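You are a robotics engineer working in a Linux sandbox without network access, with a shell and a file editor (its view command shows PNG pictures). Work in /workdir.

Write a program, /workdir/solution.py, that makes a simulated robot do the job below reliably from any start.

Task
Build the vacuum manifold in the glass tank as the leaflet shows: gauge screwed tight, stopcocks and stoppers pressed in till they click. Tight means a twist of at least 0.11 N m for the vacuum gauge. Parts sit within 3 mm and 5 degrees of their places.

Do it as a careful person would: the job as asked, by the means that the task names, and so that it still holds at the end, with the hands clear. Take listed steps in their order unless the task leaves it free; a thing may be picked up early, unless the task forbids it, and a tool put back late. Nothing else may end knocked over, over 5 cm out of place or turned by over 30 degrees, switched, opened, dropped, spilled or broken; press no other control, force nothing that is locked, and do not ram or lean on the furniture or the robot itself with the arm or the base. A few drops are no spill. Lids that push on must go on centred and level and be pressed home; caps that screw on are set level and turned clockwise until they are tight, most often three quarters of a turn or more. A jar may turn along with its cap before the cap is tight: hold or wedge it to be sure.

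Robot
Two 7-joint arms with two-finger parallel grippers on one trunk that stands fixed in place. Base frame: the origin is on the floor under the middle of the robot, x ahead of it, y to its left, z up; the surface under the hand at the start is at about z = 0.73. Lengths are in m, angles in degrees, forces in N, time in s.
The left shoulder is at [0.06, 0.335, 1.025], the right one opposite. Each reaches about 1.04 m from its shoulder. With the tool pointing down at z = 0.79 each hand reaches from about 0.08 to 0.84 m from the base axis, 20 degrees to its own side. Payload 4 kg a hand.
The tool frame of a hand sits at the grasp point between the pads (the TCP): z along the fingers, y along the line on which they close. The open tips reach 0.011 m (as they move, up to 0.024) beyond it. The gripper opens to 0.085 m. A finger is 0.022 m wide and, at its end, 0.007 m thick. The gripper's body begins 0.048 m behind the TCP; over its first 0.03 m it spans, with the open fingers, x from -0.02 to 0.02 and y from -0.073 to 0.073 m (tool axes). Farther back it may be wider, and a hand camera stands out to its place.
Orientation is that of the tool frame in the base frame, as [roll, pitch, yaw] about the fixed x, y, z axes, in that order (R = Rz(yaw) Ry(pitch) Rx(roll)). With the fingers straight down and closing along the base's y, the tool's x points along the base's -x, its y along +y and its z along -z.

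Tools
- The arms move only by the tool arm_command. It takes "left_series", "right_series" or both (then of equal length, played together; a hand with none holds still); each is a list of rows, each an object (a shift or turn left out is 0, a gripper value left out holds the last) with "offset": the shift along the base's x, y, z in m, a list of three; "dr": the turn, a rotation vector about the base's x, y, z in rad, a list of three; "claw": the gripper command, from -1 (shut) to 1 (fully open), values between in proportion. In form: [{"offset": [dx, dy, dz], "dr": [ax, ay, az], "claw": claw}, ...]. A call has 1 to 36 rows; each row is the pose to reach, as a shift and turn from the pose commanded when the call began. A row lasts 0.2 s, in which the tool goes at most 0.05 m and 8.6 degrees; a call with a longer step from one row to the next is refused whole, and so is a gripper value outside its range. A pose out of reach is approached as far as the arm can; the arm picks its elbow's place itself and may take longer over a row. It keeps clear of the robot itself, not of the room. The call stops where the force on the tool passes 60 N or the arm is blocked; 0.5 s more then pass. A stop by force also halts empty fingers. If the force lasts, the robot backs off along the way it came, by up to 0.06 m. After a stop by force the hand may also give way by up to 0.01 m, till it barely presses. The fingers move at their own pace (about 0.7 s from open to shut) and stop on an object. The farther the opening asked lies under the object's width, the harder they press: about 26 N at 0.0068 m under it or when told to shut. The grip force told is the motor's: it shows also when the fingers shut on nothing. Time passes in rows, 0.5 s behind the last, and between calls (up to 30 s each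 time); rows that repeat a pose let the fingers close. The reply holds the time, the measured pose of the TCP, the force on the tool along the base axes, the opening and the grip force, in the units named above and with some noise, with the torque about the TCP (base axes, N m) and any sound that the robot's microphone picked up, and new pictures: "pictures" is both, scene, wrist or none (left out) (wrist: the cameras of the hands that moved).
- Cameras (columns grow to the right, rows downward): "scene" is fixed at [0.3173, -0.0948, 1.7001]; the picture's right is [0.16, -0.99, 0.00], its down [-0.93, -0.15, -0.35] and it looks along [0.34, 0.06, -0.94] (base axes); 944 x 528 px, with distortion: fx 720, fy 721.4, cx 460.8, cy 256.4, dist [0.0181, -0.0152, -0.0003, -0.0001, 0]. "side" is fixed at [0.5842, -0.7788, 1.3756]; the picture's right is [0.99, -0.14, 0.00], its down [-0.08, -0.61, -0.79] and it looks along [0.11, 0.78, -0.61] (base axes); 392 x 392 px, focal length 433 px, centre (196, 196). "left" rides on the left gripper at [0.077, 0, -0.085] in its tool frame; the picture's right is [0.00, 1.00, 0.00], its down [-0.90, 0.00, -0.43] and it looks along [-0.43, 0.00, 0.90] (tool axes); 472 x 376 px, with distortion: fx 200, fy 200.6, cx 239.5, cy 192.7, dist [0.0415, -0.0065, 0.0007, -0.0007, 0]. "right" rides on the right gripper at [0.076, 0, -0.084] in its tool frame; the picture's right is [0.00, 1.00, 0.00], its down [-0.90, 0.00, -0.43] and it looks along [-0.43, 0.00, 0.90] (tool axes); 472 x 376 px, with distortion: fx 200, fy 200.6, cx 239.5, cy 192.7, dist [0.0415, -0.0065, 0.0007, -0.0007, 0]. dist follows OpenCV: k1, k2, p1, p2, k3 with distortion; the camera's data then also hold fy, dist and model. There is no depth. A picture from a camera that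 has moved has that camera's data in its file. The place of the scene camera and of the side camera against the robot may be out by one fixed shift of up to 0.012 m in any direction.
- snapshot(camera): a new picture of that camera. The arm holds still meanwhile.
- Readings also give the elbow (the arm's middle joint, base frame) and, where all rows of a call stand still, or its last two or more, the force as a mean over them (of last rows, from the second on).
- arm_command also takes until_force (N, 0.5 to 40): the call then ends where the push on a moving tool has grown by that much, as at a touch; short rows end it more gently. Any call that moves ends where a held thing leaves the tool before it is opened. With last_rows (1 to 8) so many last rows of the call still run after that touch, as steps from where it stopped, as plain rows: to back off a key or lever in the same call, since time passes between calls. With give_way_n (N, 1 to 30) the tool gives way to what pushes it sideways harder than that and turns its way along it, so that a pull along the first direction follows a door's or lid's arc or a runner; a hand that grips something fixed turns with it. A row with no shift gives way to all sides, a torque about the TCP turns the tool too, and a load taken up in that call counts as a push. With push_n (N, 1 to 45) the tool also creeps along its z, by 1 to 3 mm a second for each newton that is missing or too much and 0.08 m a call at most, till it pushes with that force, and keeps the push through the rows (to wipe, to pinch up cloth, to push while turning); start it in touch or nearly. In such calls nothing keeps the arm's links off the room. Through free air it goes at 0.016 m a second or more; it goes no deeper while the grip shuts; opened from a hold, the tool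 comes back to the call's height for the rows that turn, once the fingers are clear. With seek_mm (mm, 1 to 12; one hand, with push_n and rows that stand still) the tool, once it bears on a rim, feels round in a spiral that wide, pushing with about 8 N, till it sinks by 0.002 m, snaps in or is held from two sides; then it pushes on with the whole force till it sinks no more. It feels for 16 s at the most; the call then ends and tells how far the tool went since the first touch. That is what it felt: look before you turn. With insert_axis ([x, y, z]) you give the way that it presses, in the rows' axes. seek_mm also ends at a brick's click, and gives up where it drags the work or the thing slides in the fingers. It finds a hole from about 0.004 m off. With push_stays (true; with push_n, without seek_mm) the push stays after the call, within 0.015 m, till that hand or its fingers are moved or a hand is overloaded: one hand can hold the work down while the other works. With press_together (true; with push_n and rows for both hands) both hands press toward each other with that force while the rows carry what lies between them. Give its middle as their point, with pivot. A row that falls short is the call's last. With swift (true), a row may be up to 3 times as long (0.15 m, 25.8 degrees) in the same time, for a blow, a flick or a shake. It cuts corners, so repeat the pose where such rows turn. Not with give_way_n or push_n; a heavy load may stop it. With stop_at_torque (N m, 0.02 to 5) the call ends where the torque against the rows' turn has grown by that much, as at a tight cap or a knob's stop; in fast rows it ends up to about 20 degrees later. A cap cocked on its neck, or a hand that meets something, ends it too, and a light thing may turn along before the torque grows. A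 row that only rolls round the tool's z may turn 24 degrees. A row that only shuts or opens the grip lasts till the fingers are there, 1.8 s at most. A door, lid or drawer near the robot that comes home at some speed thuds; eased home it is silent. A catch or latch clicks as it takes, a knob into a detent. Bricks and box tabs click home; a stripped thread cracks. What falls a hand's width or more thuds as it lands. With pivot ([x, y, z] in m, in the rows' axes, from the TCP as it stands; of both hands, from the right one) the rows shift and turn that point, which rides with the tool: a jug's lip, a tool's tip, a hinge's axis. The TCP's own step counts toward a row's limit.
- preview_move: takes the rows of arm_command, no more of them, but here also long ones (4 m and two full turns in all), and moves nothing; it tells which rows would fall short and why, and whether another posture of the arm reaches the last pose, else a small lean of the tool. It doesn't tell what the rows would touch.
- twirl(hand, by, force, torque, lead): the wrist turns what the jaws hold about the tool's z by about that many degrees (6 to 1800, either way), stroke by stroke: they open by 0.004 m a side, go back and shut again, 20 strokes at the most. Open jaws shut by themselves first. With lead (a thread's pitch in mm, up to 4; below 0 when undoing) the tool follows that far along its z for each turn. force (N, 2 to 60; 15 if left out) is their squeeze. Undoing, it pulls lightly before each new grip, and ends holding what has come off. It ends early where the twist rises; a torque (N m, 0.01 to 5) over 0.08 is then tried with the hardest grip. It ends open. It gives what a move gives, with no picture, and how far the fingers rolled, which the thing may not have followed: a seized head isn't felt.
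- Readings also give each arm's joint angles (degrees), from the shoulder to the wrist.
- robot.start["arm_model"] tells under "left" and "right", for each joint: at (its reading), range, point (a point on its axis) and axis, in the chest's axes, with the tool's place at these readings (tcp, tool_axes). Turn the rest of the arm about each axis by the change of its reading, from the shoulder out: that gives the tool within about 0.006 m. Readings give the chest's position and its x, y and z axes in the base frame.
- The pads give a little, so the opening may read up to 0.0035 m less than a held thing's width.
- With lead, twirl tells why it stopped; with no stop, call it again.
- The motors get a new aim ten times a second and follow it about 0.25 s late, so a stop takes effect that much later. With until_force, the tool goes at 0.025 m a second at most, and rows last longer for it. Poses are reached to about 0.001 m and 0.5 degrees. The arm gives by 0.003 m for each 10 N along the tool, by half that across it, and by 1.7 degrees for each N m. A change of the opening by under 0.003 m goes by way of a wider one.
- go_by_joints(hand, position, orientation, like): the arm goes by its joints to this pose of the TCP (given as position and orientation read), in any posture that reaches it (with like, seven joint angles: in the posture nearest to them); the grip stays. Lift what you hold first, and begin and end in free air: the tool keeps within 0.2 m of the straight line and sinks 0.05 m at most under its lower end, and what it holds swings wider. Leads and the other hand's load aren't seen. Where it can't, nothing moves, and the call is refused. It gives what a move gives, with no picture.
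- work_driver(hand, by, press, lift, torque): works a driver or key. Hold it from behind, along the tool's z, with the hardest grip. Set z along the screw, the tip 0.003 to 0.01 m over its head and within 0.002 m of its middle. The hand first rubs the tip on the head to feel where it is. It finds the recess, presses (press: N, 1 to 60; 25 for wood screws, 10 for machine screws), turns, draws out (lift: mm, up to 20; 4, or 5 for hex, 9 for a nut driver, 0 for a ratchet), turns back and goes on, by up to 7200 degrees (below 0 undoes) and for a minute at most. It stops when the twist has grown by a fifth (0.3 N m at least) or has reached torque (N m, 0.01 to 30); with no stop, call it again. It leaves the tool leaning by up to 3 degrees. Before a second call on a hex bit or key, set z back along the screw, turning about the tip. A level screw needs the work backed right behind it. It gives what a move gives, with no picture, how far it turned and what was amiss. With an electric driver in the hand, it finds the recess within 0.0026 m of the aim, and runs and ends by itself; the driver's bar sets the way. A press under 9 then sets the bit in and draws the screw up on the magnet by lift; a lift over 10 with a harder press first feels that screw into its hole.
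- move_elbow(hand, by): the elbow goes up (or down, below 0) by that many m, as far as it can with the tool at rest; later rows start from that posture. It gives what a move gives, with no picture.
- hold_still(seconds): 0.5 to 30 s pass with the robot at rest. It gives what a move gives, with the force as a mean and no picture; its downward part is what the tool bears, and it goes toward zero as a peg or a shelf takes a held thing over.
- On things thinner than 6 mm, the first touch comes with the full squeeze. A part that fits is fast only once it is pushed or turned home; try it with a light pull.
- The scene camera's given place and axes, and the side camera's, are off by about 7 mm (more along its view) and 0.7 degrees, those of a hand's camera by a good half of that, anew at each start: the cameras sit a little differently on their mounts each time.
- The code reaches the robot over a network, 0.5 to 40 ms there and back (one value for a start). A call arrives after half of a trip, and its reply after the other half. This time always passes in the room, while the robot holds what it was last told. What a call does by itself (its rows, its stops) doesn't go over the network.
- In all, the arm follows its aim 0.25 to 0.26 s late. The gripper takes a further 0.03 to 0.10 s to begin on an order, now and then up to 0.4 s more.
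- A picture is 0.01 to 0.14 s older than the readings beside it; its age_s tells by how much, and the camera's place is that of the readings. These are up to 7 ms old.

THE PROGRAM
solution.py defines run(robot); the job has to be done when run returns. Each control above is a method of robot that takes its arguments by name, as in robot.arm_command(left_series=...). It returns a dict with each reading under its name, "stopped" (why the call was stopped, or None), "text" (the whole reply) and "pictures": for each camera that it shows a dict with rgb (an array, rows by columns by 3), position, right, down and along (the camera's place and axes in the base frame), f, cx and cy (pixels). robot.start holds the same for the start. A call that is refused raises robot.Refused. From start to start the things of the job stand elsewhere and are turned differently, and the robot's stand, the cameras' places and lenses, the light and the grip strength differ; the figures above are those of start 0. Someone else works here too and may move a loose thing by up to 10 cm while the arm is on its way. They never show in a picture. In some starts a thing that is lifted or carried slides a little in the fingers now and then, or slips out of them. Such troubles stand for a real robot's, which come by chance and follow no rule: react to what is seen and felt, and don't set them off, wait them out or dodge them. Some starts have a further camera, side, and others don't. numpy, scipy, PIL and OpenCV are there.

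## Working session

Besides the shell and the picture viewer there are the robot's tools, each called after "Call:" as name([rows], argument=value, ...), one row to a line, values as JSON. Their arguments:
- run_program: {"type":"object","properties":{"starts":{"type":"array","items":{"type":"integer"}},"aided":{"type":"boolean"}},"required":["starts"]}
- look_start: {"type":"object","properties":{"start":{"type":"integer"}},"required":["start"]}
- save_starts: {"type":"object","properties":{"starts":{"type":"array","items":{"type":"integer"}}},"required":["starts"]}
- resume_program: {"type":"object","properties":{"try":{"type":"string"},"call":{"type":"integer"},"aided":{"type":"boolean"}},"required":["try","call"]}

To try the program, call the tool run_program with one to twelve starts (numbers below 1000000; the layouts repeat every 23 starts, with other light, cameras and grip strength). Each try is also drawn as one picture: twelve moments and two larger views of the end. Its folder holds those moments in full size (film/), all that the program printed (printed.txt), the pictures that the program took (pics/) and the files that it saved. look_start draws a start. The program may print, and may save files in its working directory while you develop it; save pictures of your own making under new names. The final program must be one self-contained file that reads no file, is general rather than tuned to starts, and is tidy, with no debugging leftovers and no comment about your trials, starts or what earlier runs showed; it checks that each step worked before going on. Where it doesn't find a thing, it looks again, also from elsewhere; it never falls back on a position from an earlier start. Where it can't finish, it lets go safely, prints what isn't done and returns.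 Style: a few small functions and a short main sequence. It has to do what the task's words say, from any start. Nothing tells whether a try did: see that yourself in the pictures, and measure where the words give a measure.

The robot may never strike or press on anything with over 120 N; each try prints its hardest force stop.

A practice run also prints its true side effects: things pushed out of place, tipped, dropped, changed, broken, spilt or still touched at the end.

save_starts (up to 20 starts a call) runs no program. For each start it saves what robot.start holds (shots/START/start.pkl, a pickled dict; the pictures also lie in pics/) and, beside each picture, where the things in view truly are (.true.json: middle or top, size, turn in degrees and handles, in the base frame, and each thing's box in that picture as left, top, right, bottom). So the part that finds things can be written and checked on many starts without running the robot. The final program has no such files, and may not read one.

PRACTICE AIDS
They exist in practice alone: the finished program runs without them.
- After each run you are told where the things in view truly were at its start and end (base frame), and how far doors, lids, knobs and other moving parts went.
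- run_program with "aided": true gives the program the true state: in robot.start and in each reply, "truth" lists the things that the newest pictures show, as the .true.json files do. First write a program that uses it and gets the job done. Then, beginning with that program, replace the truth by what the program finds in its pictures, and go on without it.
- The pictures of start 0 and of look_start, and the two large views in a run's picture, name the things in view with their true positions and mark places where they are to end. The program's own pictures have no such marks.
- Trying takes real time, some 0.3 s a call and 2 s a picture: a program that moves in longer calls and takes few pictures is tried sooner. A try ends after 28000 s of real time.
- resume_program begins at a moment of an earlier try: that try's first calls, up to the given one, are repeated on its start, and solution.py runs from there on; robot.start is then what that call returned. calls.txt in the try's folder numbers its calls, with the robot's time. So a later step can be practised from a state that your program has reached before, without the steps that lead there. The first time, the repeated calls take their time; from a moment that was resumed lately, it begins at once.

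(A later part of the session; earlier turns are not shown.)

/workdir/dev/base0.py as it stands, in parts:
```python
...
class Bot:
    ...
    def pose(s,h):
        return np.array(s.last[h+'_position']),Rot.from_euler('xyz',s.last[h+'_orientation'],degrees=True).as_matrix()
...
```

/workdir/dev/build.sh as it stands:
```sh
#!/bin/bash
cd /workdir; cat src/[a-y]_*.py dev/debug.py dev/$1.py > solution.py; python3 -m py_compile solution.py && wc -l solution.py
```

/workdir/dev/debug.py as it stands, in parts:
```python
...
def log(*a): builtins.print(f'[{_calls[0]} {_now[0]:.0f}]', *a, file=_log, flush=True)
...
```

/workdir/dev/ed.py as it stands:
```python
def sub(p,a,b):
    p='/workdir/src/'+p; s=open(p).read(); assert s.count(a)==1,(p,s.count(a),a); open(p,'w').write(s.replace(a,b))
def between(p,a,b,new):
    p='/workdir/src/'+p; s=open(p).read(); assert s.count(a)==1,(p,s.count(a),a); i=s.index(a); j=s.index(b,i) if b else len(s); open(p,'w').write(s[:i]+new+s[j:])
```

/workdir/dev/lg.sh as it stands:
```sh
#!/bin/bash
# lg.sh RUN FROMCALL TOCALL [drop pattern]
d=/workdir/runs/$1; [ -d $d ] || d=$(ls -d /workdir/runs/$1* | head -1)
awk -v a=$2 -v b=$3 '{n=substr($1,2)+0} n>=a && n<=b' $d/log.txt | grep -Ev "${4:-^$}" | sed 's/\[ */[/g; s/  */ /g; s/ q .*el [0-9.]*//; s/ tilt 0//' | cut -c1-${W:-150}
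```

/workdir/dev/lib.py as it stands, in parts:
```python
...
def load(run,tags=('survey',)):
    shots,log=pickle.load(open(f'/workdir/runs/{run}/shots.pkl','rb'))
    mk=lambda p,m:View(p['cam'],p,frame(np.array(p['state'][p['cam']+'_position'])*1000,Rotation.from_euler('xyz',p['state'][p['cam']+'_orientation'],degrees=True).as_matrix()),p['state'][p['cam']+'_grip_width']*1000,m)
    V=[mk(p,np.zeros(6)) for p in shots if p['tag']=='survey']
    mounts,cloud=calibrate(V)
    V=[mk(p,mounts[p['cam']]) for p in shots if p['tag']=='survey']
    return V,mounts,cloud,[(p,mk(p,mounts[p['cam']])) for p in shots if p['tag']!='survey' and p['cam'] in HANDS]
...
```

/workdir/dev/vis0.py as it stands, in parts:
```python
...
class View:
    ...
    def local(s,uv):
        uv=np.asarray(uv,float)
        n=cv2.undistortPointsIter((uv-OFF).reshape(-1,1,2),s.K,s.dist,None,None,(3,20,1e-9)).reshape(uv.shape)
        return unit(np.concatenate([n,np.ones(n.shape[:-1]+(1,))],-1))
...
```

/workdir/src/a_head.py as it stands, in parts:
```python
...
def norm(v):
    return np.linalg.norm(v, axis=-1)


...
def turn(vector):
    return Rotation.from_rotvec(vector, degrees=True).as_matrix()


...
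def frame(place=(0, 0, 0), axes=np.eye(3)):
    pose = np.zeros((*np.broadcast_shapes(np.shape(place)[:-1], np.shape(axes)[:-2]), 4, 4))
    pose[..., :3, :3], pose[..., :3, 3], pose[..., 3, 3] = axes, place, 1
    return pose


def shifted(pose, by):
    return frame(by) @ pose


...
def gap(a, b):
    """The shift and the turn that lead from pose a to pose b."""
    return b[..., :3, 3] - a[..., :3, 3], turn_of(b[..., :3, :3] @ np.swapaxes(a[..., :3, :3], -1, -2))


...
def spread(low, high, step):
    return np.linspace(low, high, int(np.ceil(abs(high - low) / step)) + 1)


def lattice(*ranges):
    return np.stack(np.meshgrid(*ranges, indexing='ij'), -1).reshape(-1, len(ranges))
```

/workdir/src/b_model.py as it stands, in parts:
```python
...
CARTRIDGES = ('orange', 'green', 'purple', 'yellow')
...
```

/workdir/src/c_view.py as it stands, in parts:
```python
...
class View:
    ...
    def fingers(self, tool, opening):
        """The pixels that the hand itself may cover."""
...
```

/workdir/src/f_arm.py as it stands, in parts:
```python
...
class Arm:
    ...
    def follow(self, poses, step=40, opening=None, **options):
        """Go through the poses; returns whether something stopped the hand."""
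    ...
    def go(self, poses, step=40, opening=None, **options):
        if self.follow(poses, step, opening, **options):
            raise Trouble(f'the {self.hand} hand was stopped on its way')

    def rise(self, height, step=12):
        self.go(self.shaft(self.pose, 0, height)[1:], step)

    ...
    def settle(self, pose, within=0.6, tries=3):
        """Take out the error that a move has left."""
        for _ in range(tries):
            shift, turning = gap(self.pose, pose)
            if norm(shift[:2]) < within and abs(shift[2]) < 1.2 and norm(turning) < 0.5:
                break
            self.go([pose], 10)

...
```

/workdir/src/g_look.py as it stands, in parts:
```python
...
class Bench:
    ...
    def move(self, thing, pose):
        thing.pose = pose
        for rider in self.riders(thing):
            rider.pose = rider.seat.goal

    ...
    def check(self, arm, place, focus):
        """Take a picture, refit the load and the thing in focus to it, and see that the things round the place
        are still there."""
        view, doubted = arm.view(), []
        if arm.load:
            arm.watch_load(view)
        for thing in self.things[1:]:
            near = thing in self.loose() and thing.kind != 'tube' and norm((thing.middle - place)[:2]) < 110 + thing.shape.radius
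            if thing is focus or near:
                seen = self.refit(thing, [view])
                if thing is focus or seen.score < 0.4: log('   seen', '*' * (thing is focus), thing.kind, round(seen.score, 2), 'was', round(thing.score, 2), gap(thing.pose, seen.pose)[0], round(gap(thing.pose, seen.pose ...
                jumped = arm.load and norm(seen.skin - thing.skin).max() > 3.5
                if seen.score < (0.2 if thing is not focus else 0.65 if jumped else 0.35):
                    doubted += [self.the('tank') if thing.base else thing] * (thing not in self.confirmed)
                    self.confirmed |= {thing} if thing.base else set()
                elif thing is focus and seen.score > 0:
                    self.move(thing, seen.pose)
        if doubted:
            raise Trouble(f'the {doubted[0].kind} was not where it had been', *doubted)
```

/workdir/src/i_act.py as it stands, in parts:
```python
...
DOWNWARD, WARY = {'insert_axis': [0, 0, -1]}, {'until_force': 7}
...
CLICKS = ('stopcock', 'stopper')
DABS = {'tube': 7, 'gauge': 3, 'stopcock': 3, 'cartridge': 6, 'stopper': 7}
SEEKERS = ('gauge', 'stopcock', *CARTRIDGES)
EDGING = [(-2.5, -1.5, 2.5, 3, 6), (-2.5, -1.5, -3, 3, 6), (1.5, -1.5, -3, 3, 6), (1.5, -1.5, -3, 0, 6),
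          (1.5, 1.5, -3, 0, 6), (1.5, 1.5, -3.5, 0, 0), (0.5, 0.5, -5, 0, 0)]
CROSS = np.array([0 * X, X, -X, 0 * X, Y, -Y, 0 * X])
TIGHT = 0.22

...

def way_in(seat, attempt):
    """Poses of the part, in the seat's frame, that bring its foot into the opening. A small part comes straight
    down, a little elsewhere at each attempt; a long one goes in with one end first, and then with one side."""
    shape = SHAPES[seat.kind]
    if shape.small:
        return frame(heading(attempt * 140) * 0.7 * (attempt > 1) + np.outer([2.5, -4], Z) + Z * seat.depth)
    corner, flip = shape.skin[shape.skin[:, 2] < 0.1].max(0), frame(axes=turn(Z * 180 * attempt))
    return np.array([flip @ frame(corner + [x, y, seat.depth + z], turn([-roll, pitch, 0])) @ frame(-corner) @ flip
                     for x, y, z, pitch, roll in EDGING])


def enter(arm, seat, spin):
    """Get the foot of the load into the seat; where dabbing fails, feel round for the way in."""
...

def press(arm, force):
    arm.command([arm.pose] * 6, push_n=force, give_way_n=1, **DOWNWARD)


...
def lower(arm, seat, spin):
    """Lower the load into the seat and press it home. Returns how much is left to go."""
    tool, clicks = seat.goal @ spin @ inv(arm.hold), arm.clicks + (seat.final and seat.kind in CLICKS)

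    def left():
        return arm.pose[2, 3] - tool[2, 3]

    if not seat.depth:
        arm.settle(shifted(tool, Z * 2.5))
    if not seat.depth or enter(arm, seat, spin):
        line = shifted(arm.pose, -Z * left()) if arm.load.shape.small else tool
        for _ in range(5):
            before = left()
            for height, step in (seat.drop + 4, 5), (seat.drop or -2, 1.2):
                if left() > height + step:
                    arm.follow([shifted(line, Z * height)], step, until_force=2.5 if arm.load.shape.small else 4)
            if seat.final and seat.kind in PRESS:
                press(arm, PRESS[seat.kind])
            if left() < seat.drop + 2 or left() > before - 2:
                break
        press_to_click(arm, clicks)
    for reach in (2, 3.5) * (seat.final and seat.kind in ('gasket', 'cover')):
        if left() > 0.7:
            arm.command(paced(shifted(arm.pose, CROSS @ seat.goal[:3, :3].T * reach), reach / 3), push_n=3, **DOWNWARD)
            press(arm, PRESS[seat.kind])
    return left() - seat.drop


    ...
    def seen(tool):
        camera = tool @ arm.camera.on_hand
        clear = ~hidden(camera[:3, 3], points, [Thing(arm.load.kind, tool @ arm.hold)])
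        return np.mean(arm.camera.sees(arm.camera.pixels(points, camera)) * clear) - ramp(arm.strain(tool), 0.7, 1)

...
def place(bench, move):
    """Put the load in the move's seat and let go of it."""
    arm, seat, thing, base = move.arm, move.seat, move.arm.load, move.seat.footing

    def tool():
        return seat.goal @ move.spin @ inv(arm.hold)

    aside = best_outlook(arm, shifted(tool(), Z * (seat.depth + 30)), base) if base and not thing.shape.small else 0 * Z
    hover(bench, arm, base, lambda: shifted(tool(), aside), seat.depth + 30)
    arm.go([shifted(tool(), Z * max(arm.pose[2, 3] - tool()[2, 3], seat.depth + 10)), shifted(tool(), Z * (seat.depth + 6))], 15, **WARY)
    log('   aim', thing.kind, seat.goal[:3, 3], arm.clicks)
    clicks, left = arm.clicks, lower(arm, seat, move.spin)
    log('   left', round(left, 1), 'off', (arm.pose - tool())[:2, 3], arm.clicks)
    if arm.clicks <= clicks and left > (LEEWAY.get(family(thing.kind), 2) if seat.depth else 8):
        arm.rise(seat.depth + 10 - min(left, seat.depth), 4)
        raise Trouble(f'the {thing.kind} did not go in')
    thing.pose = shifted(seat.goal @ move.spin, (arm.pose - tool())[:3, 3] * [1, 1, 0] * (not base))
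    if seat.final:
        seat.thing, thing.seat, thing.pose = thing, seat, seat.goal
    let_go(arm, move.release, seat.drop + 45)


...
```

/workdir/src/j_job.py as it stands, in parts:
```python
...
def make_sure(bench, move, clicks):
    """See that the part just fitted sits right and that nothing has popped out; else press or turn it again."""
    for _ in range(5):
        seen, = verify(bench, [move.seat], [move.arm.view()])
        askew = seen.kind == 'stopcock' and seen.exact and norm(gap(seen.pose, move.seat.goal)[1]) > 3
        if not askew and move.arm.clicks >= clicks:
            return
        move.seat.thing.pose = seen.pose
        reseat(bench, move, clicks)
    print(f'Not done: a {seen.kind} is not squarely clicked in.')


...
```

```bash
cd /workdir; W=190 bash dev/lg.sh 034_start10 208 241 '  snap|arm [0-9]+ p'; echo;  W=190 bash dev/lg.sh 034_start10 241 290 '  snap| w 5[34]' | head -50
```

```text
[209 349] placed cover 0.87 True [0.1 0.4 0. ] [0. 0. -0.1] T[0.1 -0.2 0. ] dyaw -0.5
[209 349] CHECKPOINT 209
[210 349] MOVE gauge [720.8 128.6 750. ] 0 left 3.2 lean 0 open 59.7 59.7 to seat
[212 352] seen * gauge 0.77 was 0.61 [0.6 -0.1 0. ] 0.0 T[-0.4 -0.5 0. ]
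[214 354] seen * gauge 0.85 was 0.61 [-0.3 -0.3 0. ] 0.0 T[-0.1 -0.3 0. ]
[217 358] l arm 6 until_force=4 p [723.4 128.3 774.6] w 59.7 F [-0.4, -0.7, 0.3] Mz -0.02
[222 366] hold gauge 0.66 change [0.5 0. 0.2] [-0. 0.8 0. ] was T[-0.3 -0.6 -0.1] tilt 1 is T[-0.1 -0.6 0.1] tilt 1
[222 366] seen * cover 0.87 was 0.84 [-0.1 0.7 0. ] -0.2 T[0.3 -0.5 0. ] dyaw -0.5
[223 368] l arm 3 until_force=7 p [620.9 90.5 895.9] w 37.6 F [0.0, 0.3, -0.8] Mz 0.02
[223 368] aim gauge [621.7 90.5 836. ] 0
[224 368] l arm 2 until_force=7 p [619.9 90.4 894.5] w 37.6 F [-0.7, -0.7, 0.4] Mz 0.01
[226 371] l arm 8 until_force=2.5 p [621.2 91. 890.5] w 37.6 F [-1.1, 0.1, -0.8] Mz 0.01 stopped in row 6 (left hand): the force on the tool changed 
[226 371] dab 0 [0.6 -0. -0.4] [-0. 0.1 0. ]
[231 377] l arm 8 until_force=2.5 p [621.2 90.4 889.3] w 37.6 F [0.3, -0.6, -0.5] Mz -0.02 stopped in row 8 (left hand): the force on the tool changed 
[231 377] dab 1 [0.1 0.1 -1.6] [0.1 0.2 0. ]
[234 380] l arm 7 until_force=2.5 p [621.2 90.5 890.5] w 37.6 F [-0.4, -0.4, -0.2] Mz -0.01 stopped in row 6 (left hand): the force on the tool changed 
[234 380] dab 2 [0.2 -0.4 -0.4] [0.1 -0.4 0. ]
[236 390] l arm 6 until_force=2.5 p [619.2 87.8 885.9] w 37.6 F [0.8, 1.5, -0.3] Mz 0.0 stopped in row 4 (left hand): the force on the tool changed 
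[237 392] left 2.9 off [-1.8 -2.6] 0
[240 395] placed gauge 0.72 True [-0.1 -2.3 0. ] [0. 0. 0.] T[-1.6 -0.2 3. ]
[240 395] stroke left 39 180.0

[242 403] seen * cover 0.9 was 0.84 [-1.8 -2.5 0. ] 0.2 T[0.1 0. 0. ] dyaw 0.3
[244 406] l arm 1 p [619.9 88.2 886.5] w 38.0 F [-0.5, -0.6, 0.2] Mz -0.01
[245 411] l arm 19 push_n=5 stop_at_torque=0.15 p [620. 88. 886.1] w 38.0 F [-0.4, 0.5, 5.4] Mz 0.0
[246 415] l arm 18 push_n=5 stop_at_torque=0.15 p [619.9 88. 885.7] w 38.0 F [-2.0, 2.6, 6.2] Mz -0.02
[251 427] l arm 1 p [620.2 87.4 887.1] w 37.6 F [2.9, -0.5, 1.1] Mz 0.05
[252 432] l arm 19 push_n=5 stop_at_torque=0.15 p [619.4 88.8 886.2] w 37.6 F [-0.8, 2.1, 5.0] Mz 0.01
[253 436] l arm 18 push_n=5 stop_at_torque=0.15 p [620.6 87.9 886. ] w 37.6 F [2.1, 3.2, 4.7] Mz -0.01
[258 448] l arm 1 p [620.1 87.4 887.1] w 37.7 F [0.9, -0.2, -0.2] Mz -0.02
[259 453] l arm 19 push_n=5 stop_at_torque=0.15 p [619.9 88.5 886.6] w 37.7 F [-1.8, 1.3, 5.4] Mz -0.01
[260 457] l arm 18 push_n=5 stop_at_torque=0.15 p [620.3 87.7 886.1] w 37.7 F [0.2, 1.4, 4.3] Mz -0.01
[266 470] l arm 1 p [620.1 88.4 887.2] w 38.0 F [-0.7, 0.1, 0.1] Mz 0.01
[267 474] l arm 19 push_n=5 stop_at_torque=0.15 p [620.6 87.5 887. ] w 38.0 F [0.0, -0.1, 5.0] Mz -0.03
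[268 477] l arm 18 push_n=5 stop_at_torque=0.15 p [619.9 87.6 886.5] w 38.0 F [0.4, -0.7, -0.1] Mz -0.15 stopped in row 10 (left hand): the torque grew by the amount asked; the commanded pos
[274 489] l arm 1 p [620.4 88. 887.3] w 37.5 F [0.9, 0.4, 0.0] Mz -0.01
[275 490] l arm 3 push_n=5 p [619.7 87.7 887.2] w 37.5 F [0.8, 0.8, 5.6] Mz 0.23
[275 490] twist 0.24
[277 493] CHECKPOINT 277
[279 500] preview right hand would fall short: row 33, 34 (row 33: joint 6 at its end (1 is at the shoulder); short by 0.302 m and 4.0 degrees; another posture of the arm reaches the last po
[280 500] MOVE stopcock [453. -22.3 746.5] 0 right 0.5 lean 0 open 36.5 36.5 to seat
[281 503] r arm 14 p [454.6 -19.1 868. ] w 36.5 F [-0.3, 0.2, -0.9] Mz 0.01
[282 503] seen * stopcock 0.84 was 0.74 [-0.2 -0.1 0. ] -0.4 T[0. -0.2 -0.5] dyaw 1.6
[283 505] r arm 5 p [452.7 -24.3 803. ] w 36.5 F [-0.4, -0.5, 0.6] Mz -0.03
[284 505] seen * stopcock 0.85 was 0.74 [-0.1 -0.1 0. ] -0.2 T[0.1 -0.1 -0.5] dyaw 1.8
[285 506] r arm 3 p [451.3 -22.8 787.1] w 36.5 F [0.5, 0.2, -0.3] Mz -0.03
[286 507] r arm 2 p [453.4 -22.4 789.2] w 36.5 F [0.0, -0.5, -0.4] Mz -0.04
[287 509] r arm 6 until_force=4 p [452.7 -21.4 769.6] w 36.5 F [0.9, -0.8, 0.3] Mz -0.03
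[288 510] r arm 2 p [452.9 -23.6 771. ] w 36.5 F [0.2, -0.3, -0.7] Mz 0.03
[289 511] r arm 2 p [452. -22.9 770.4] w 36.5 F [0.6, -0.9, 0.1] Mz 0.0
[290 512] r arm 2 p [453.2 -22.7 770.6] w 36.5 F [-0.1, 0.5, -0.7] Mz -0.02
```

```bash
cd /workdir; cat > /tmp/e.py <<'EOF'
import sys; sys.path.insert(0,'dev')
from ed import *
sub('i_act.py', """DABS = {'tube': 7, 'gauge': 3, 'stopcock': 3, 'cartridge': 6, 'stopper': 7}
SEEKERS = ('gauge', 'stopcock', *CARTRIDGES)
""", "")
between('i_act.py', "def way_in(", "def press(", '''def sound_out(arm, seat, spin):
    """Touch the cover beside the seat with the load's foot, which tells how far the load has slid in the fingers."""
    tool = seat.goal @ frame([0, 9, seat.depth - 0.5]) @ spin @ inv(arm.hold)
    arm.go([shifted(tool, Z * 7)], 8, **WARY)
    if arm.follow([shifted(tool, -Z * 4)], 1, until_force=2.5):
        log('   sounded', round((arm.pose - tool)[2, 3], 1))
        arm.hold = shifted(arm.hold, arm.pose[2, :3] * (tool - arm.pose)[2, 3])
    arm.rise(4)


def dab_in(arm, seat, spin):
    """Get the foot of a small part into the seat: bring it down lightly where the hole is likeliest, till it sinks."""
    spots = lattice(spread(-3, 3, 0.25), spread(-3, 3, 0.25), [0])
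    odds = np.exp(-1.5 * norm(spots))
    for attempt in range(12):
        above, below = seat.goal @ frame(spots[np.argmax(odds)] + np.outer(seat.depth + DAB, Z)) @ spin @ inv(arm.hold)
        arm.go([above], 8, **({} if attempt else WARY))
        arm.settle(above, 0.5)
        arm.follow([below], 1, until_force=2.5)
        foot = local(seat.goal, arm.load.pose[:3, 3]) - Z * seat.depth
        log('   dab', attempt, foot, gap(seat.goal @ spin, arm.load.pose)[1])
        if foot[2] < -2:
            return True
        odds *= 1 - (0.8 if foot[2] > -1 else 0.3) * np.exp(-(norm((spots - foot)[:, :2]) / 0.9) ** 2)
    return False


def edge_in(arm, seat, spin):
    """Get the foot of a long part into the seat, one end first and then one side; else the other way round."""
    skin = arm.load.shape.skin
    corner = skin[skin[:, 2] < 0.1].max(0)
    way = np.array([frame(corner + [x, y, seat.depth + z], turn([-roll, pitch, 0])) @ frame(-corner)
                    for x, y, z, pitch, roll in EDGING])
    for flip in frame(), frame(axes=turn(Z * 180)):
        first, *rest = seat.goal @ flip @ way @ flip @ spin @ inv(arm.hold)
        arm.go([first], 8, **WARY)
        arm.settle(first, 1)
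        arm.follow(rest, 1, until_force=15)
        log('   edge', local(seat.goal, arm.load.pose[:3, 3]) - Z * seat.depth, gap(seat.goal @ spin, arm.load.pose)[1])
        if local(seat.goal, arm.load.pose[:3, 3])[2] < seat.depth - 2:
            return True
    return False


''')
sub('i_act.py', "if not seat.depth or enter(arm, seat, spin):", "if not seat.depth or (dab_in if arm.load.shape.small else edge_in)(arm, seat, spin):")
sub('i_act.py', "TIGHT = 0.22", "DAB, TIGHT = np.array([3, -4]), 0.22")
sub('i_act.py', """    log('   aim', thing.kind""", """    if seat.final and seat.kind == 'gauge':
        sound_out(arm, seat, move.spin)
    log('   aim', thing.kind""")
sub('g_look.py', """                jumped = arm.load and norm(seen.skin - thing.skin).max() > 3.5
                if seen.score < (0.2 if thing is not focus else 0.65 if jumped else 0.35):""", """                jump = norm(seen.skin - thing.skin).max() * bool(arm.load)
                if seen.score < (0.2 if thing is not focus else 0.65 if jump > 3.5 else 0.35):""")
sub('g_look.py', "elif thing is focus and seen.score > 0:", "elif thing is focus and seen.score > 0.75 * (1.5 < jump <= 3.5):")
sub('j_job.py', "move.seat.goal)[1]) > 3\n", "move.seat.goal)[1]) > 2.5\n")
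EOF
python3 /tmp/e.py; cat src/d_find.py
```

```text
# ---------------------------------------------------------------- finding things

HUES = {'orange': (5, 7, 0.7), 'yellow': (19, 8, 0.6), 'green': (112, 30, 0.3), 'purple': (-119, 25, 0.3),
        'red': (-24, 14, 0.35), 'blue': (180, 20, 0.55), 'brass': (13, 10, 0.55)}
CLASSES = ('dark', 'white', 'grey', 'navy', *HUES, 'table', 'tube')
CELL = 3


def tones(rgb):
    """Lightness, yellowness and greenness, on a log scale."""
    red, green, blue = np.moveaxis(np.log(rgb + 4), -1, 0)
    return np.stack([(red + green + blue) / 3, red - blue, green - (red + blue) / 2], -1)


def table_tone(samples, guess):
    for _ in range(3):
        alike = (np.abs(samples - guess) < [0.5, 0.07, 0.04]).all(-1)
        guess = np.median(samples[alike], 0) if alike.sum() > 200 else guess
    return guess


def usual_table_tone(views):
    """The table is the yellowest of the large surfaces in front of the robot."""
    ground = lattice(spread(400, 850, 6), spread(-300, 350, 6), [TABLE])
    samples = np.concatenate([tones(sample(v.smooth, v.pixels(ground)[v.sees(v.pixels(ground))])) for v in views])
    return table_tone(samples, np.median(samples[samples[:, 1] > np.percentile(samples[:, 1], 65)], 0))


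def classify(view, usual):
    """For each pixel, how well it suits each of CLASSES."""
    tone = tones(view.smooth)
    light, yellow, green = np.moveaxis(tone - np.float32(table_tone(tone[view.valid][::5], usual)), -1, 0)
    strength, hue = np.hypot(yellow + 0.13, green + 0.04), np.degrees(np.arctan2(green + 0.04, yellow + 0.13))
    plain = ramp(strength, 0.45, 0.3)
    layers = [plain * ramp(np.clip(-1.5 * yellow, 0, 0.3) - light, 0.42, 0.62),
              plain * ramp(light - yellow, 0.25, 0.42),
              plain * ramp(yellow, -0.06, -0.14) * ramp(np.abs(light), 0.5, 0.3),
              ramp(yellow, -0.14, -0.24) * ramp(light, -0.05, -0.2) * ramp(strength, 0.8, 0.6)]
    for middle, width, least in HUES.values():
        layers.append(ramp(strength, least * 0.6, least) * ramp(np.abs((hue - middle + 180) % 360 - 180), width * 1.5, width * 0.7))
    layers.append(ramp(np.abs(yellow - 0.03), 0.13, 0.08) * ramp(np.abs(green), 0.06, 0.04) * ramp(light, -0.7, -0.5))
    layers.append(np.maximum(layers[1], layers[2]))
    view.classes = np.uint8(np.stack(layers, -1) * 255)


def backdrop(view, things):
    """For each pixel, the height at which its ray meets one of the things (infinite on the hand), and its
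    classes of colour, of which those that this thing explains count for little."""
    rows, columns = view.valid.shape
    rays = view.rays(lattice(np.arange(0.5, rows, 2), np.arange(0.5, columns, 2))[:, ::-1])
    far, explained = np.full(len(rays), 1e4), np.zeros((len(rays), len(CLASSES)), np.uint8)
    for thing in things:
        near = np.flatnonzero(norm(np.cross(rays, thing.middle - view.eye)) < thing.shape.radius)
        for solid, hit in zip(thing.shape.opaque, thing.hits(view.eye, rays[near], thing.shape.opaque)):
            first = near[hit < far[near]]
            far[first] = hit[hit < far[near]]
            explained[first] = np.isin(CLASSES, (*CLASSES[:4], 'tube') if thing.kind == 'leaflet' else solid.colour)
        points = local(thing.pose, view.eye + rays[near] * far[near, None])
        for hole in thing.shape.holes:
            explained[near[norm(points - hole[:3]) < hole[3] / 2 + 1], CLASSES.index('dark')] = 1
    heights = np.float32(np.where(far < 1e4, view.eye[2] + rays[:, 2] * far, 0))
    heights, explained = (cv2.resize(cv2.dilate(a.reshape((rows + 1) // 2, (columns + 1) // 2, -1), np.ones((2, 2))),
                                     (columns, rows), interpolation=cv2.INTER_NEAREST) for a in (heights, explained))
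    return np.where(view.valid, heights, 1e4), np.minimum(view.classes, 255 - 165 * explained)


class Search:
    """Looks for things in a set of views, round the given points and among the things known (the leaflet first)."""

    def __init__(self, views, points, known):
        self.views, self.known = views, known
        xs, ys = (np.arange(low - 45, high + 45, CELL) for low, high in zip(points.min(0)[:2], points.max(0)))
        self.ground = lattice(xs, ys, [0]).reshape(len(xs), -1, 3)
        self.backdrops, self.levels = {view: backdrop(view, known) for view in views}, {}

    def likely(self, points):
        """Parts are seldom beside the table."""
        return 1 - 0.2 * ramp(np.abs(local(table_frame(self.known[0]), points)[..., 0]), TABLE_HALF + 5, TABLE_HALF + 30)

    def votes(self, z):
        """For each cell at this height, the share of the views that show each class there."""
        if z not in self.levels:
            total = count = 0
            for view, (heights, classes) in self.backdrops.items():
                pixels = np.float32(view.pixels(self.ground + Z * z))
                seen = cv2.remap(np.float32(heights < z + 1), pixels, None, cv2.INTER_NEAREST)
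                total, count = total + cv2.remap(classes, pixels, None, cv2.INTER_NEAREST) * seen[..., None], count + seen
            self.levels[z] = np.float16(total / 255 / np.maximum(count, min(2.5, len(self.views)))[..., None])
        return self.levels[z]

    def likeness(self, kind, poses, views):
        """For each pose: the share of the shape's surface that the views show in its colour, and that area."""
        shape, poses = SHAPES[kind], np.array(poses)
        points = np.einsum('mij,kj->mki', poses[:, :3, :3], shape.patches) + poses[:, None, :3, 3]
        normals = np.einsum('mij,kj->mki', poses[:, :3, :3], shape.patch_normals)
        colours = np.array([CLASSES.index(c) for c in shape.patch_colours])
        weights = np.where(np.isin(shape.patch_colours, ('white', 'grey', 'navy')), normals[..., 2] > 0.3, 1.0)
        weights *= np.where(shape.patch_colours == 'tube', 0.3, np.where(shape.patch_colours == 'red', 3, 1))
        good = area = 0
        for view in views:
            pixels = np.rint(np.clip(view.pixels(points), 0, np.array(view.valid.shape[::-1]) - 1)).astype(int)
            row, column = pixels[..., 1], pixels[..., 0]
            facing = shape.facing[np.argmax(local(poses, view.eye) @ DIRECTIONS.T, 1)] * weights
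            heights, classes = self.backdrops[view]
            facing *= heights[row, column] < points[..., 2] + 1
            good, area = good + np.sum(facing * classes[row, column, colours], 1) / 255, area + facing.sum(1)
        return good / (area + 1), area

    def judge(self, kind, pose, views, reaches):
        """The thing fitted to the views from this pose on, with a score from 0 to 1."""
        thing = Thing(kind, pose)
        edges = fit(thing, views, self.known, slack_of(thing), reaches)
        like = self.likeness(kind, [thing.pose], views)[0][0]
        thing.score = edges * ramp(like, 0.05, 0.55) * (1 - 0.1 * (tilt(pose) > 1)) * self.likely(thing.middle)
        return thing

    def large_candidates(self, kind):
        """Match the outline of the top face, at every turn, with the votes for its colour."""
        solid = SHAPES[kind].solids[0]
        top = solid.middle[2] + solid.half[2]
        votes = np.float32(self.votes(TABLE + top)[..., CLASSES.index(solid.colour)])
        span = np.arange(-44, 45) * CELL
        best, turns = np.full(votes.shape, -1.0), np.zeros(votes.shape)
        for angle in range(0, 180, 3):
            points = lattice(span, span, [top - 1]) @ turn(Z * angle)
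            away = np.min([distance_to(s, points) for s in SHAPES[kind].opaque], 0).reshape(len(span), -1)
            inside, around = away < 0, (away > 1) & (away < 12)
            match = cv2.filter2D(votes, -1, np.float32(inside / inside.sum() - around / around.sum()),
                                 borderType=cv2.BORDER_CONSTANT)
            turns[match > best], best = angle, np.maximum(best, match)
        for cell in summits(best, 15, 0.2, 3):
            place = self.ground[cell] + Z * TABLE
            views = nearest_views(self.views, place + Z * top, self.known, 8)
            for flip in (0, 180) if kind == 'parts stand' else (0,):
                if views:
                    yield self.judge(kind, frame(place, turn(Z * (turns[cell] + flip))), views, (8, 5, 3, 2, 1.5))

    def blobs(self, colour, width):
        heights = TABLE + np.arange(7, 140, 7)
        votes = np.float32([self.votes(z)[..., CLASSES.index(colour)] for z in heights])
        blur = np.array([0.5, width / CELL / 3.5, width / CELL / 3.5])
        contrast = ndimage.gaussian_filter(votes, blur) - 0.7 * ndimage.gaussian_filter(votes, blur * [1, 2.5, 2.5])
        cells = summits(contrast * self.likely(self.ground) ** 3, (5, 5, 5), 0.1, 60)
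        return [self.ground[cell[1:]] + Z * heights[cell[0]] for cell in cells]

    def guesses(self, kind):
        """Poses in which the part rests with one of its marks on a blob of that colour, blob by blob."""
        resting = np.array(resting_poses(kind))
        for colour, mark, width in MARKS[kind]:
            options = []
            for blob in self.blobs(colour, width):
                floor = TABLE if kind == 'tube' else support(blob, self.known)
                poses = shifted(resting, (blob - apply(resting, mark)) * [1, 1, 0] + Z * floor)
                options.append(poses[np.abs(apply(poses, mark)[:, 2] - blob[2]) < 14 + width / 4])
            yield from [poses for poses in options if len(poses)][:20]

    def small_candidates(self, kind):
        groups = [(stand.pose @ pose[None], 4 * (kind != 'tube')) for stand in self.known for pose in homes(stand, kind)]
        for poses, doubt in groups + [(poses, 6) for poses in self.guesses(kind)]:
            views = nearest_views(self.views, apply(poses[0], SHAPES[kind].middle * 1.5), self.known, 6)
            order = self.ranked(kind, poses, views) if views else poses[:0]
            for pose in [*order[tilt(order) < 1][:1], *order[tilt(order) > 1][:4]]:
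                pose = self.ranked(kind, shifted(pose, lattice(*[spread(-doubt, doubt, 2)] * 2, [0])), views)[0]
                pose = self.ranked(kind, pose @ spins(kind), views)[0]
                if self.likeness(kind, [pose], views)[0][0] > 0.4:
                    thing = self.judge(kind, pose, views, (3, 2, 1.5))
                    yield thing
                    if thing.score > 0.8:
                        break

    def ranked(self, kind, poses, views):
        share, area = self.likeness(kind, poses, views)
        return poses[np.argsort((0.4 - share) * area)]

    def find(self, wanted):
        """The best of the candidates for the wanted kinds (a list with repeats) that leave room for each other."""
        wanted, found = list(wanted), []
        candidates = [thing for kind in dict.fromkeys(wanted)
                      for thing in (self.small_candidates if SHAPES[kind].small else self.large_candidates)(kind)]
        for thing in sorted(candidates, key=lambda t: -t.score):
            if thing.score > 0.4 and thing.kind in wanted and not any(overlap(thing, t) for t in self.known + found):
                wanted.remove(thing.kind)
                follow_lever(thing, nearest_views(self.views, thing.middle, self.known, 4), self.known, slack_of(thing))
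                found.append(thing)
        return found


def faces_back(tank, views):
    """Whether the white lettering, which marks the tank's front, is on the side of +y rather than of -y."""
    def lettering(side):
        strips = [apply(tank.pose, lattice(spread(-half, half, 2), side * spread(35, 43, 1), [4])) for half in (38, 100)]
        middle, whole = (np.array([tones(sample(v.smooth, v.pixels(strip)))[:, 0] for v in views]) for strip in strips)
        return np.median(middle.mean(1) - np.median(whole, 1))

    views = [view for view in views if view.sees(view.pixels(tank.skin)).mean() > 0.8] or views
    return lettering(1) > lettering(-1)


def summits(values, size, least, count):
    cells = np.argwhere((values == ndimage.maximum_filter(values, size)) & (values > least))
    return sorted(map(tuple, cells), key=lambda cell: -values[cell])[:count]


def lever_match(stopcock, view, things, angles):
    """For each of these turns of a stopcock, by how many pixels the red outweighs the rest where its lever would be."""
    middle = apply(stopcock.pose, Z * 17)
    far = local(view.pose, middle)[2]
    span = np.arange(-16, 17, 0.6) * view.lens[0, 0] / far
    pixels = view.pixels(middle) + lattice(span, span)
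    rays = view.rays(pixels)
    red = sample(view.classes, pixels)[:, CLASSES.index('red')] / 255
    worth = (red - 0.35) * view.shows(view.eye + rays * (norm(middle - view.eye) - 12), things) * (span[1] - span[0]) ** 2
    hits = [Thing('stopcock', stopcock.pose @ spin).hits(view.eye, rays, stopcock.shape.solids)
            for spin in frame(axes=turn(np.outer(angles, Z)))]
    return np.array([worth @ (lever < np.min(body, 0)) for *body, lever in hits])


def follow_lever(thing, views, things, slack, pads=None):
    """Turn a stopcock about its axis to where the views show its lever, and note whether they do so clearly."""
    if thing.kind == 'stopcock':
        angles = np.arange(-72, 73, 4)
        match = sum(lever_match(thing, view, things, angles) for view in views) - np.abs(angles) / 20
        best = angles[np.argmax(match)]
        thing.exact = match.max() > max(match[np.abs(angles - best) > 15].max(), 0) + 8
        if thing.exact:
            thing.pose = thing.pose @ frame(axes=turn(Z * best))
            thing.score = max(thing.score, fit(thing, views, things, slack, (2, 1.5, 1.5), pads))
```

```bash
cd /workdir; bash dev/build.sh m2; python3 -m pyflakes solution.py 2>/dev/null | head
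```

```text
2007 solution.py
```

Call:
run_program(starts=[0,4,5,7,14,18], aided=true)

```text
start 0: the program ran to its end; ended at 1267 s after 804 calls; force stops 0; side effects: none; picture: runs/035_start0/film.png
truly, at the start (base frame, m): manifold tank middle [0.643, -0.024, 0.778], turned -98.0 degrees; collecting rack middle [0.502, 0.2, 0.77], turned -99.0 degrees; tank gasket middle [0.523, -0.017, 0.735], turned -91.0 degrees; manifold cover middle [0.526, -0.246, 0.739], turned -91.0 degrees; collecting tube middle [0.641, 0.254, 0.771], turned -90.0 degrees; orange cartridge middle [0.572, 0.192, 0.765], turned -163.0 degrees; collecting tube middle [0.641, 0.218, 0.771], turned -90.0 degrees; green cartridge middle [0.799, 0.278, 0.765], turned 44.0 degrees; collecting tube middle [0.64, 0.182, 0.771], turned -90.0 degrees; purple cartridge middle [0.743, -0.041, 0.765], turned -9.0 degrees; collecting tube middle [0.64, 0.146, 0.771], turned -90.0 degrees; yellow cartridge middle [0.746, 0.095, 0.765], turned 1.0 degrees; vacuum gauge middle [0.71, -0.398, 0.75], turned 113.0 degrees; stopcock middle [0.467, -0.216, 0.746], turned 11.0 degrees; cartridge stopper middle [0.466, -0.136, 0.739], turned 100.0 degrees; stopcock middle [0.739, -0.089, 0.746], turned 108.0 degrees
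truly, at the end (base frame, m): manifold tank middle [0.643, -0.024, 0.778], turned -98.0 degrees; collecting rack middle [0.642, -0.025, 0.782], turned 82.0 degrees; tank gasket middle [0.643, -0.024, 0.825], turned 81.0 degrees; manifold cover middle [0.643, -0.024, 0.835], turned -99.0 degrees; collecting tube middle [0.636, -0.065, 0.783], turned 171.0 degrees; orange cartridge middle [0.654, 0.048, 0.893], turned -83.0 degrees; collecting tube middle [0.648, 0.015, 0.783], turned 171.0 degrees; green cartridge middle [0.649, 0.015, 0.893], turned -40.0 degrees; collecting tube middle [0.652, 0.048, 0.783], turned 81.0 degrees; purple cartridge middle [0.637, -0.064, 0.893], turned -18.0 degrees; collecting tube middle [0.631, -0.098, 0.783], turned 145.0 degrees; yellow cartridge middle [0.631, -0.096, 0.893], turned -52.0 degrees; vacuum gauge middle [0.643, -0.024, 0.856], turned 80.0 degrees; stopcock middle [0.646, 0.016, 0.852], turned -99.0 degrees; cartridge stopper middle [0.649, 0.015, 0.931], turned -133.0 degrees; stopcock middle [0.634, -0.063, 0.852], turned -95.0 degrees
Not done: a stopcock is not squarely clicked in.
Not done: a stopcock is not squarely clicked in.
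real 1821

start 4: the program ran to its end; ended at 2503 s after 1559 calls; force stops 0; side effects: vm stand tipped; vm stand on the floor; picture: runs/035_start4/film.png
truly, at the start (base frame, m): manifold tank middle [0.703, 0.084, 0.778], turned -91.0 degrees; collecting rack middle [0.559, 0.297, 0.77], turned -78.0 degrees; tank gasket middle [0.558, 0.093, 0.735], turned -94.0 degrees; manifold cover middle [0.57, -0.145, 0.739], turned -90.0 degrees; collecting tube middle [0.729, 0.353, 0.771], turned -99.0 degrees; orange cartridge middle [0.927, 0.336, 0.765], turned 146.0 degrees; collecting tube middle [0.723, 0.317, 0.771], turned -99.0 degrees; green cartridge middle [0.472, 0.308, 0.765], turned 40.0 degrees; collecting tube middle [0.718, 0.282, 0.771], turned -99.0 degrees; purple cartridge middle [0.628, 0.324, 0.765], turned -61.0 degrees; collecting tube middle [0.712, 0.246, 0.771], turned -99.0 degrees; yellow cartridge middle [0.623, 0.119, 0.765], turned -99.0 degrees; vacuum gauge middle [0.64, -0.141, 0.746], turned -80.0 degrees; stopcock middle [0.794, -0.004, 0.746], turned -46.0 degrees; cartridge stopper middle [0.617, 0.039, 0.739], turned 43.0 degrees; stopcock middle [0.513, -0.22, 0.746], turned 28.0 degrees
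truly, at the end (base frame, m): manifold tank middle [0.643, 0.331, 0.778], turned -95.0 degrees; collecting rack middle [0.644, 0.33, 0.782], turned -95.0 degrees; tank gasket middle [0.785, 0.321, 0.786], turned 82.0 degrees; manifold cover middle [0.78, 0.321, 0.774], turned -98.0 degrees; collecting tube middle [0.641, 0.29, 0.783], turned -165.0 degrees; orange cartridge middle [0.927, 0.336, 0.765], turned 146.0 degrees; collecting tube middle [0.648, 0.37, 0.783], turned 174.0 degrees; green cartridge middle [0.472, 0.308, 0.765], turned 40.0 degrees; collecting tube middle [0.638, 0.257, 0.783], turned 110.0 degrees; purple cartridge middle [0.554, 0.366, 0.739], turned 61.0 degrees; collecting tube middle [0.651, 0.403, 0.783], turned 84.0 degrees; yellow cartridge middle [0.555, 0.13, 0.739], turned 59.0 degrees; vacuum gauge middle [0.78, 0.321, 0.75], turned 98.0 degrees; stopcock middle [0.65, -0.277, 0.746], turned -167.0 degrees; cartridge stopper middle [0.612, 0.047, 0.739], turned 128.0 degrees; stopcock middle [0.513, -0.22, 0.746], turned 28.0 degrees
Not finished: no gauge was found. Not done: gauge, stopcock, stopcock, stopcock, stopcock, orange, green, purple, yellow, stopper, stopper, stopper, stopper
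real 2745

start 5: the program ran to its end; ended at 899 s after 521 calls; force stops 0; side effects: none; picture: runs/035_start5/film.png
truly, at the start (base frame, m): manifold tank middle [0.705, 0.027, 0.778], turned -90.0 degrees; collecting rack middle [0.563, 0.248, 0.77], turned 75.0 degrees; tank gasket middle [0.554, 0.025, 0.735], turned -94.0 degrees; manifold cover middle [0.584, -0.183, 0.739], turned -90.0 degrees; collecting tube middle [0.723, 0.284, 0.771], turned -91.0 degrees; orange cartridge middle [0.644, 0.293, 0.765], turned 46.0 degrees; collecting tube middle [0.723, 0.248, 0.771], turned -91.0 degrees; green cartridge middle [0.809, 0.113, 0.765], turned 28.0 degrees; collecting tube middle [0.722, 0.212, 0.771], turned -91.0 degrees; purple cartridge middle [0.8, -0.062, 0.765], turned -9.0 degrees; collecting tube middle [0.722, 0.176, 0.771], turned -91.0 degrees; yellow cartridge middle [0.796, 0.362, 0.738], turned -5.0 degrees; vacuum gauge middle [0.605, -0.016, 0.75], turned 41.0 degrees; stopcock middle [0.69, -0.177, 0.753], turned -179.0 degrees; cartridge stopper middle [0.797, 0.047, 0.739], turned 137.0 degrees; stopcock middle [0.867, -0.245, 0.746], turned 57.0 degrees
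truly, at the end (base frame, m): manifold tank middle [0.705, 0.027, 0.778], turned -90.0 degrees; collecting rack middle [0.704, 0.026, 0.782], turned -90.0 degrees; tank gasket middle [0.706, 0.027, 0.825], turned -90.0 degrees; manifold cover middle [0.706, 0.027, 0.835], turned -90.0 degrees; collecting tube middle [0.704, 0.099, 0.783], turned 90.0 degrees; orange cartridge middle [0.644, 0.293, 0.765], turned 46.0 degrees; collecting tube middle [0.703, -0.047, 0.783], turned -103.0 degrees; green cartridge middle [0.809, 0.113, 0.765], turned 28.0 degrees; collecting tube middle [0.703, 0.066, 0.783], turned -25.0 degrees; purple cartridge middle [0.8, -0.062, 0.765], turned -9.0 degrees; collecting tube middle [0.704, -0.015, 0.783], turned -70.0 degrees; yellow cartridge middle [0.63, 0.199, 0.739], turned -7.0 degrees; vacuum gauge middle [0.706, 0.027, 0.856], turned -20.0 degrees; stopcock middle [0.69, -0.177, 0.753], turned -179.0 degrees; cartridge stopper middle [0.504, -0.111, 0.739], turned 2.0 degrees; stopcock middle [0.867, -0.245, 0.746], turned 57.0 degrees
Not finished: the rows must be a list of 1 to 36 entries. Not done: stopcock, stopcock, stopcock, stopcock, orange, green, purple, yellow, stopper, stopper, stopper, stopper
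real 1288

start 7: the program ran to its end; ended at 1363 s after 842 calls; force stops 0; side effects: none; picture: runs/035_start7/film.png
truly, at the start (base frame, m): manifold tank middle [0.695, 0.036, 0.778], turned 97.0 degrees; collecting rack middle [0.538, 0.23, 0.77], turned -94.0 degrees; tank gasket middle [0.52, 0.027, 0.735], turned -90.0 degrees; manifold cover middle [0.52, -0.195, 0.739], turned -90.0 degrees; collecting tube middle [0.669, 0.299, 0.771], turned -89.0 degrees; orange cartridge middle [0.598, 0.267, 0.765], turned -76.0 degrees; collecting tube middle [0.67, 0.263, 0.771], turned -89.0 degrees; green cartridge middle [0.594, 0.319, 0.765], turned 53.0 degrees; collecting tube middle [0.67, 0.227, 0.771], turned -89.0 degrees; purple cartridge middle [0.604, 0.156, 0.765], turned -3.0 degrees; collecting tube middle [0.671, 0.191, 0.771], turned -89.0 degrees; yellow cartridge middle [0.439, 0.16, 0.765], turned -6.0 degrees; vacuum gauge middle [0.578, 0.002, 0.749], turned 90.0 degrees; stopcock middle [0.583, -0.21, 0.746], turned 21.0 degrees; cartridge stopper middle [0.516, -0.088, 0.739], turned -179.0 degrees; stopcock middle [0.45, 0.008, 0.746], turned -127.0 degrees
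truly, at the end (base frame, m): manifold tank middle [0.695, 0.036, 0.778], turned 97.0 degrees; collecting rack middle [0.694, 0.036, 0.782], turned 97.0 degrees; tank gasket middle [0.695, 0.036, 0.825], turned -83.0 degrees; manifold cover middle [0.695, 0.037, 0.835], turned -83.0 degrees; collecting tube middle [0.689, 0.076, 0.783], turned 6.0 degrees; orange cartridge middle [0.704, -0.035, 0.893], turned 21.0 degrees; collecting tube middle [0.698, -0.003, 0.783], turned -173.0 degrees; green cartridge middle [0.699, -0.003, 0.893], turned 120.0 degrees; collecting tube middle [0.685, 0.109, 0.783], turned -84.0 degrees; purple cartridge middle [0.69, 0.077, 0.893], turned 48.0 degrees; collecting tube middle [0.702, -0.036, 0.783], turned -68.0 degrees; yellow cartridge middle [0.687, 0.109, 0.893], turned 91.0 degrees; vacuum gauge middle [0.695, 0.037, 0.856], turned 65.0 degrees; stopcock middle [0.706, -0.035, 0.852], turned 96.0 degrees; cartridge stopper middle [0.687, 0.109, 0.931], turned 161.0 degrees; stopcock middle [0.693, 0.077, 0.852], turned 97.0 degrees
real 1874

start 14: the program ran to its end; ended at 1219 s after 747 calls; force stops 0; side effects: none; picture: runs/035_start14/film.png
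truly, at the start (base frame, m): manifold tank middle [0.656, -0.022, 0.778], turned -90.0 degrees; collecting rack middle [0.488, 0.203, 0.77], turned -86.0 degrees; tank gasket middle [0.52, -0.023, 0.735], turned -90.0 degrees; manifold cover middle [0.543, -0.305, 0.739], turned -114.0 degrees; collecting tube middle [0.668, 0.239, 0.771], turned -91.0 degrees; orange cartridge middle [0.604, 0.136, 0.765], turned 143.0 degrees; collecting tube middle [0.667, 0.203, 0.771], turned -91.0 degrees; green cartridge middle [0.561, 0.127, 0.765], turned -36.0 degrees; collecting tube middle [0.666, 0.167, 0.771], turned -91.0 degrees; purple cartridge middle [0.752, 0.006, 0.765], turned 99.0 degrees; collecting tube middle [0.665, 0.131, 0.771], turned -91.0 degrees; yellow cartridge middle [0.576, 0.031, 0.765], turned -145.0 degrees; vacuum gauge middle [0.803, -0.318, 0.75], turned -107.0 degrees; stopcock middle [0.78, -0.265, 0.746], turned 28.0 degrees; cartridge stopper middle [0.46, -0.133, 0.739], turned 64.0 degrees; stopcock middle [0.765, -0.214, 0.736], turned 66.0 degrees
truly, at the end (base frame, m): manifold tank middle [0.656, -0.022, 0.778], turned -90.0 degrees; collecting rack middle [0.656, -0.021, 0.782], turned 90.0 degrees; tank gasket middle [0.655, -0.022, 0.825], turned 89.0 degrees; manifold cover middle [0.655, -0.022, 0.835], turned 89.0 degrees; collecting tube middle [0.656, -0.061, 0.783], turned -180.0 degrees; orange cartridge middle [0.656, 0.051, 0.893], turned 97.0 degrees; collecting tube middle [0.656, -0.095, 0.783], turned -90.0 degrees; green cartridge middle [0.656, 0.018, 0.893], turned -143.0 degrees; collecting tube middle [0.656, 0.018, 0.783], turned -180.0 degrees; purple cartridge middle [0.654, -0.062, 0.893], turned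 7.0 degrees; collecting tube middle [0.656, 0.052, 0.783], turned 91.0 degrees; yellow cartridge middle [0.654, -0.095, 0.893], turned 123.0 degrees; vacuum gauge middle [0.655, -0.022, 0.856], turned -78.0 degrees; stopcock middle [0.652, -0.062, 0.852], turned -91.0 degrees; cartridge stopper middle [0.656, 0.051, 0.931], turned 152.0 degrees; stopcock middle [0.651, -0.095, 0.852], turned -91.0 degrees
real 1799

start 18: the program ran to its end; ended at 1118 s after 709 calls; force stops 0; side effects: none; picture: runs/035_start18/film.png
truly, at the start (base frame, m): manifold tank middle [0.667, 0.011, 0.778], turned -90.0 degrees; collecting rack middle [0.519, 0.235, 0.77], turned -106.0 degrees; tank gasket middle [0.511, 0.035, 0.735], turned -90.0 degrees; manifold cover middle [0.495, -0.238, 0.739], turned -110.0 degrees; collecting tube middle [0.644, 0.27, 0.771], turned -71.0 degrees; orange cartridge middle [0.723, 0.361, 0.765], turned 91.0 degrees; collecting tube middle [0.655, 0.236, 0.771], turned -71.0 degrees; green cartridge middle [0.434, 0.215, 0.765], turned -116.0 degrees; collecting tube middle [0.667, 0.202, 0.771], turned -71.0 degrees; purple cartridge middle [0.84, 0.329, 0.765], turned -73.0 degrees; collecting tube middle [0.679, 0.168, 0.771], turned -71.0 degrees; yellow cartridge middle [0.547, 0.353, 0.765], turned 107.0 degrees; vacuum gauge middle [0.736, -0.285, 0.75], turned 3.0 degrees; stopcock middle [0.487, -0.103, 0.746], turned -62.0 degrees; cartridge stopper middle [0.598, -0.239, 0.739], turned 178.0 degrees; stopcock middle [0.451, -0.013, 0.746], turned -99.0 degrees
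truly, at the end (base frame, m): manifold tank middle [0.667, 0.011, 0.778], turned -90.0 degrees; collecting rack middle [0.667, 0.012, 0.782], turned 90.0 degrees; tank gasket middle [0.668, 0.011, 0.825], turned 90.0 degrees; manifold cover middle [0.668, 0.011, 0.835], turned 90.0 degrees; collecting tube middle [0.667, -0.062, 0.783], turned 163.0 degrees; orange cartridge middle [0.668, 0.084, 0.893], turned 166.0 degrees; collecting tube middle [0.667, 0.085, 0.783], turned 65.0 degrees; green cartridge middle [0.668, 0.051, 0.893], turned -41.0 degrees; collecting tube middle [0.667, 0.052, 0.783], turned -180.0 degrees; purple cartridge middle [0.667, -0.029, 0.893], turned -88.0 degrees; collecting tube middle [0.668, -0.029, 0.783], turned -111.0 degrees; yellow cartridge middle [0.668, -0.062, 0.893], turned -178.0 degrees; vacuum gauge middle [0.668, 0.011, 0.856], turned 78.0 degrees; stopcock middle [0.665, 0.051, 0.852], turned -91.0 degrees; cartridge stopper middle [0.667, -0.029, 0.931], turned -152.0 degrees; stopcock middle [0.665, 0.084, 0.852], turned -90.0 degrees
real 1608
```

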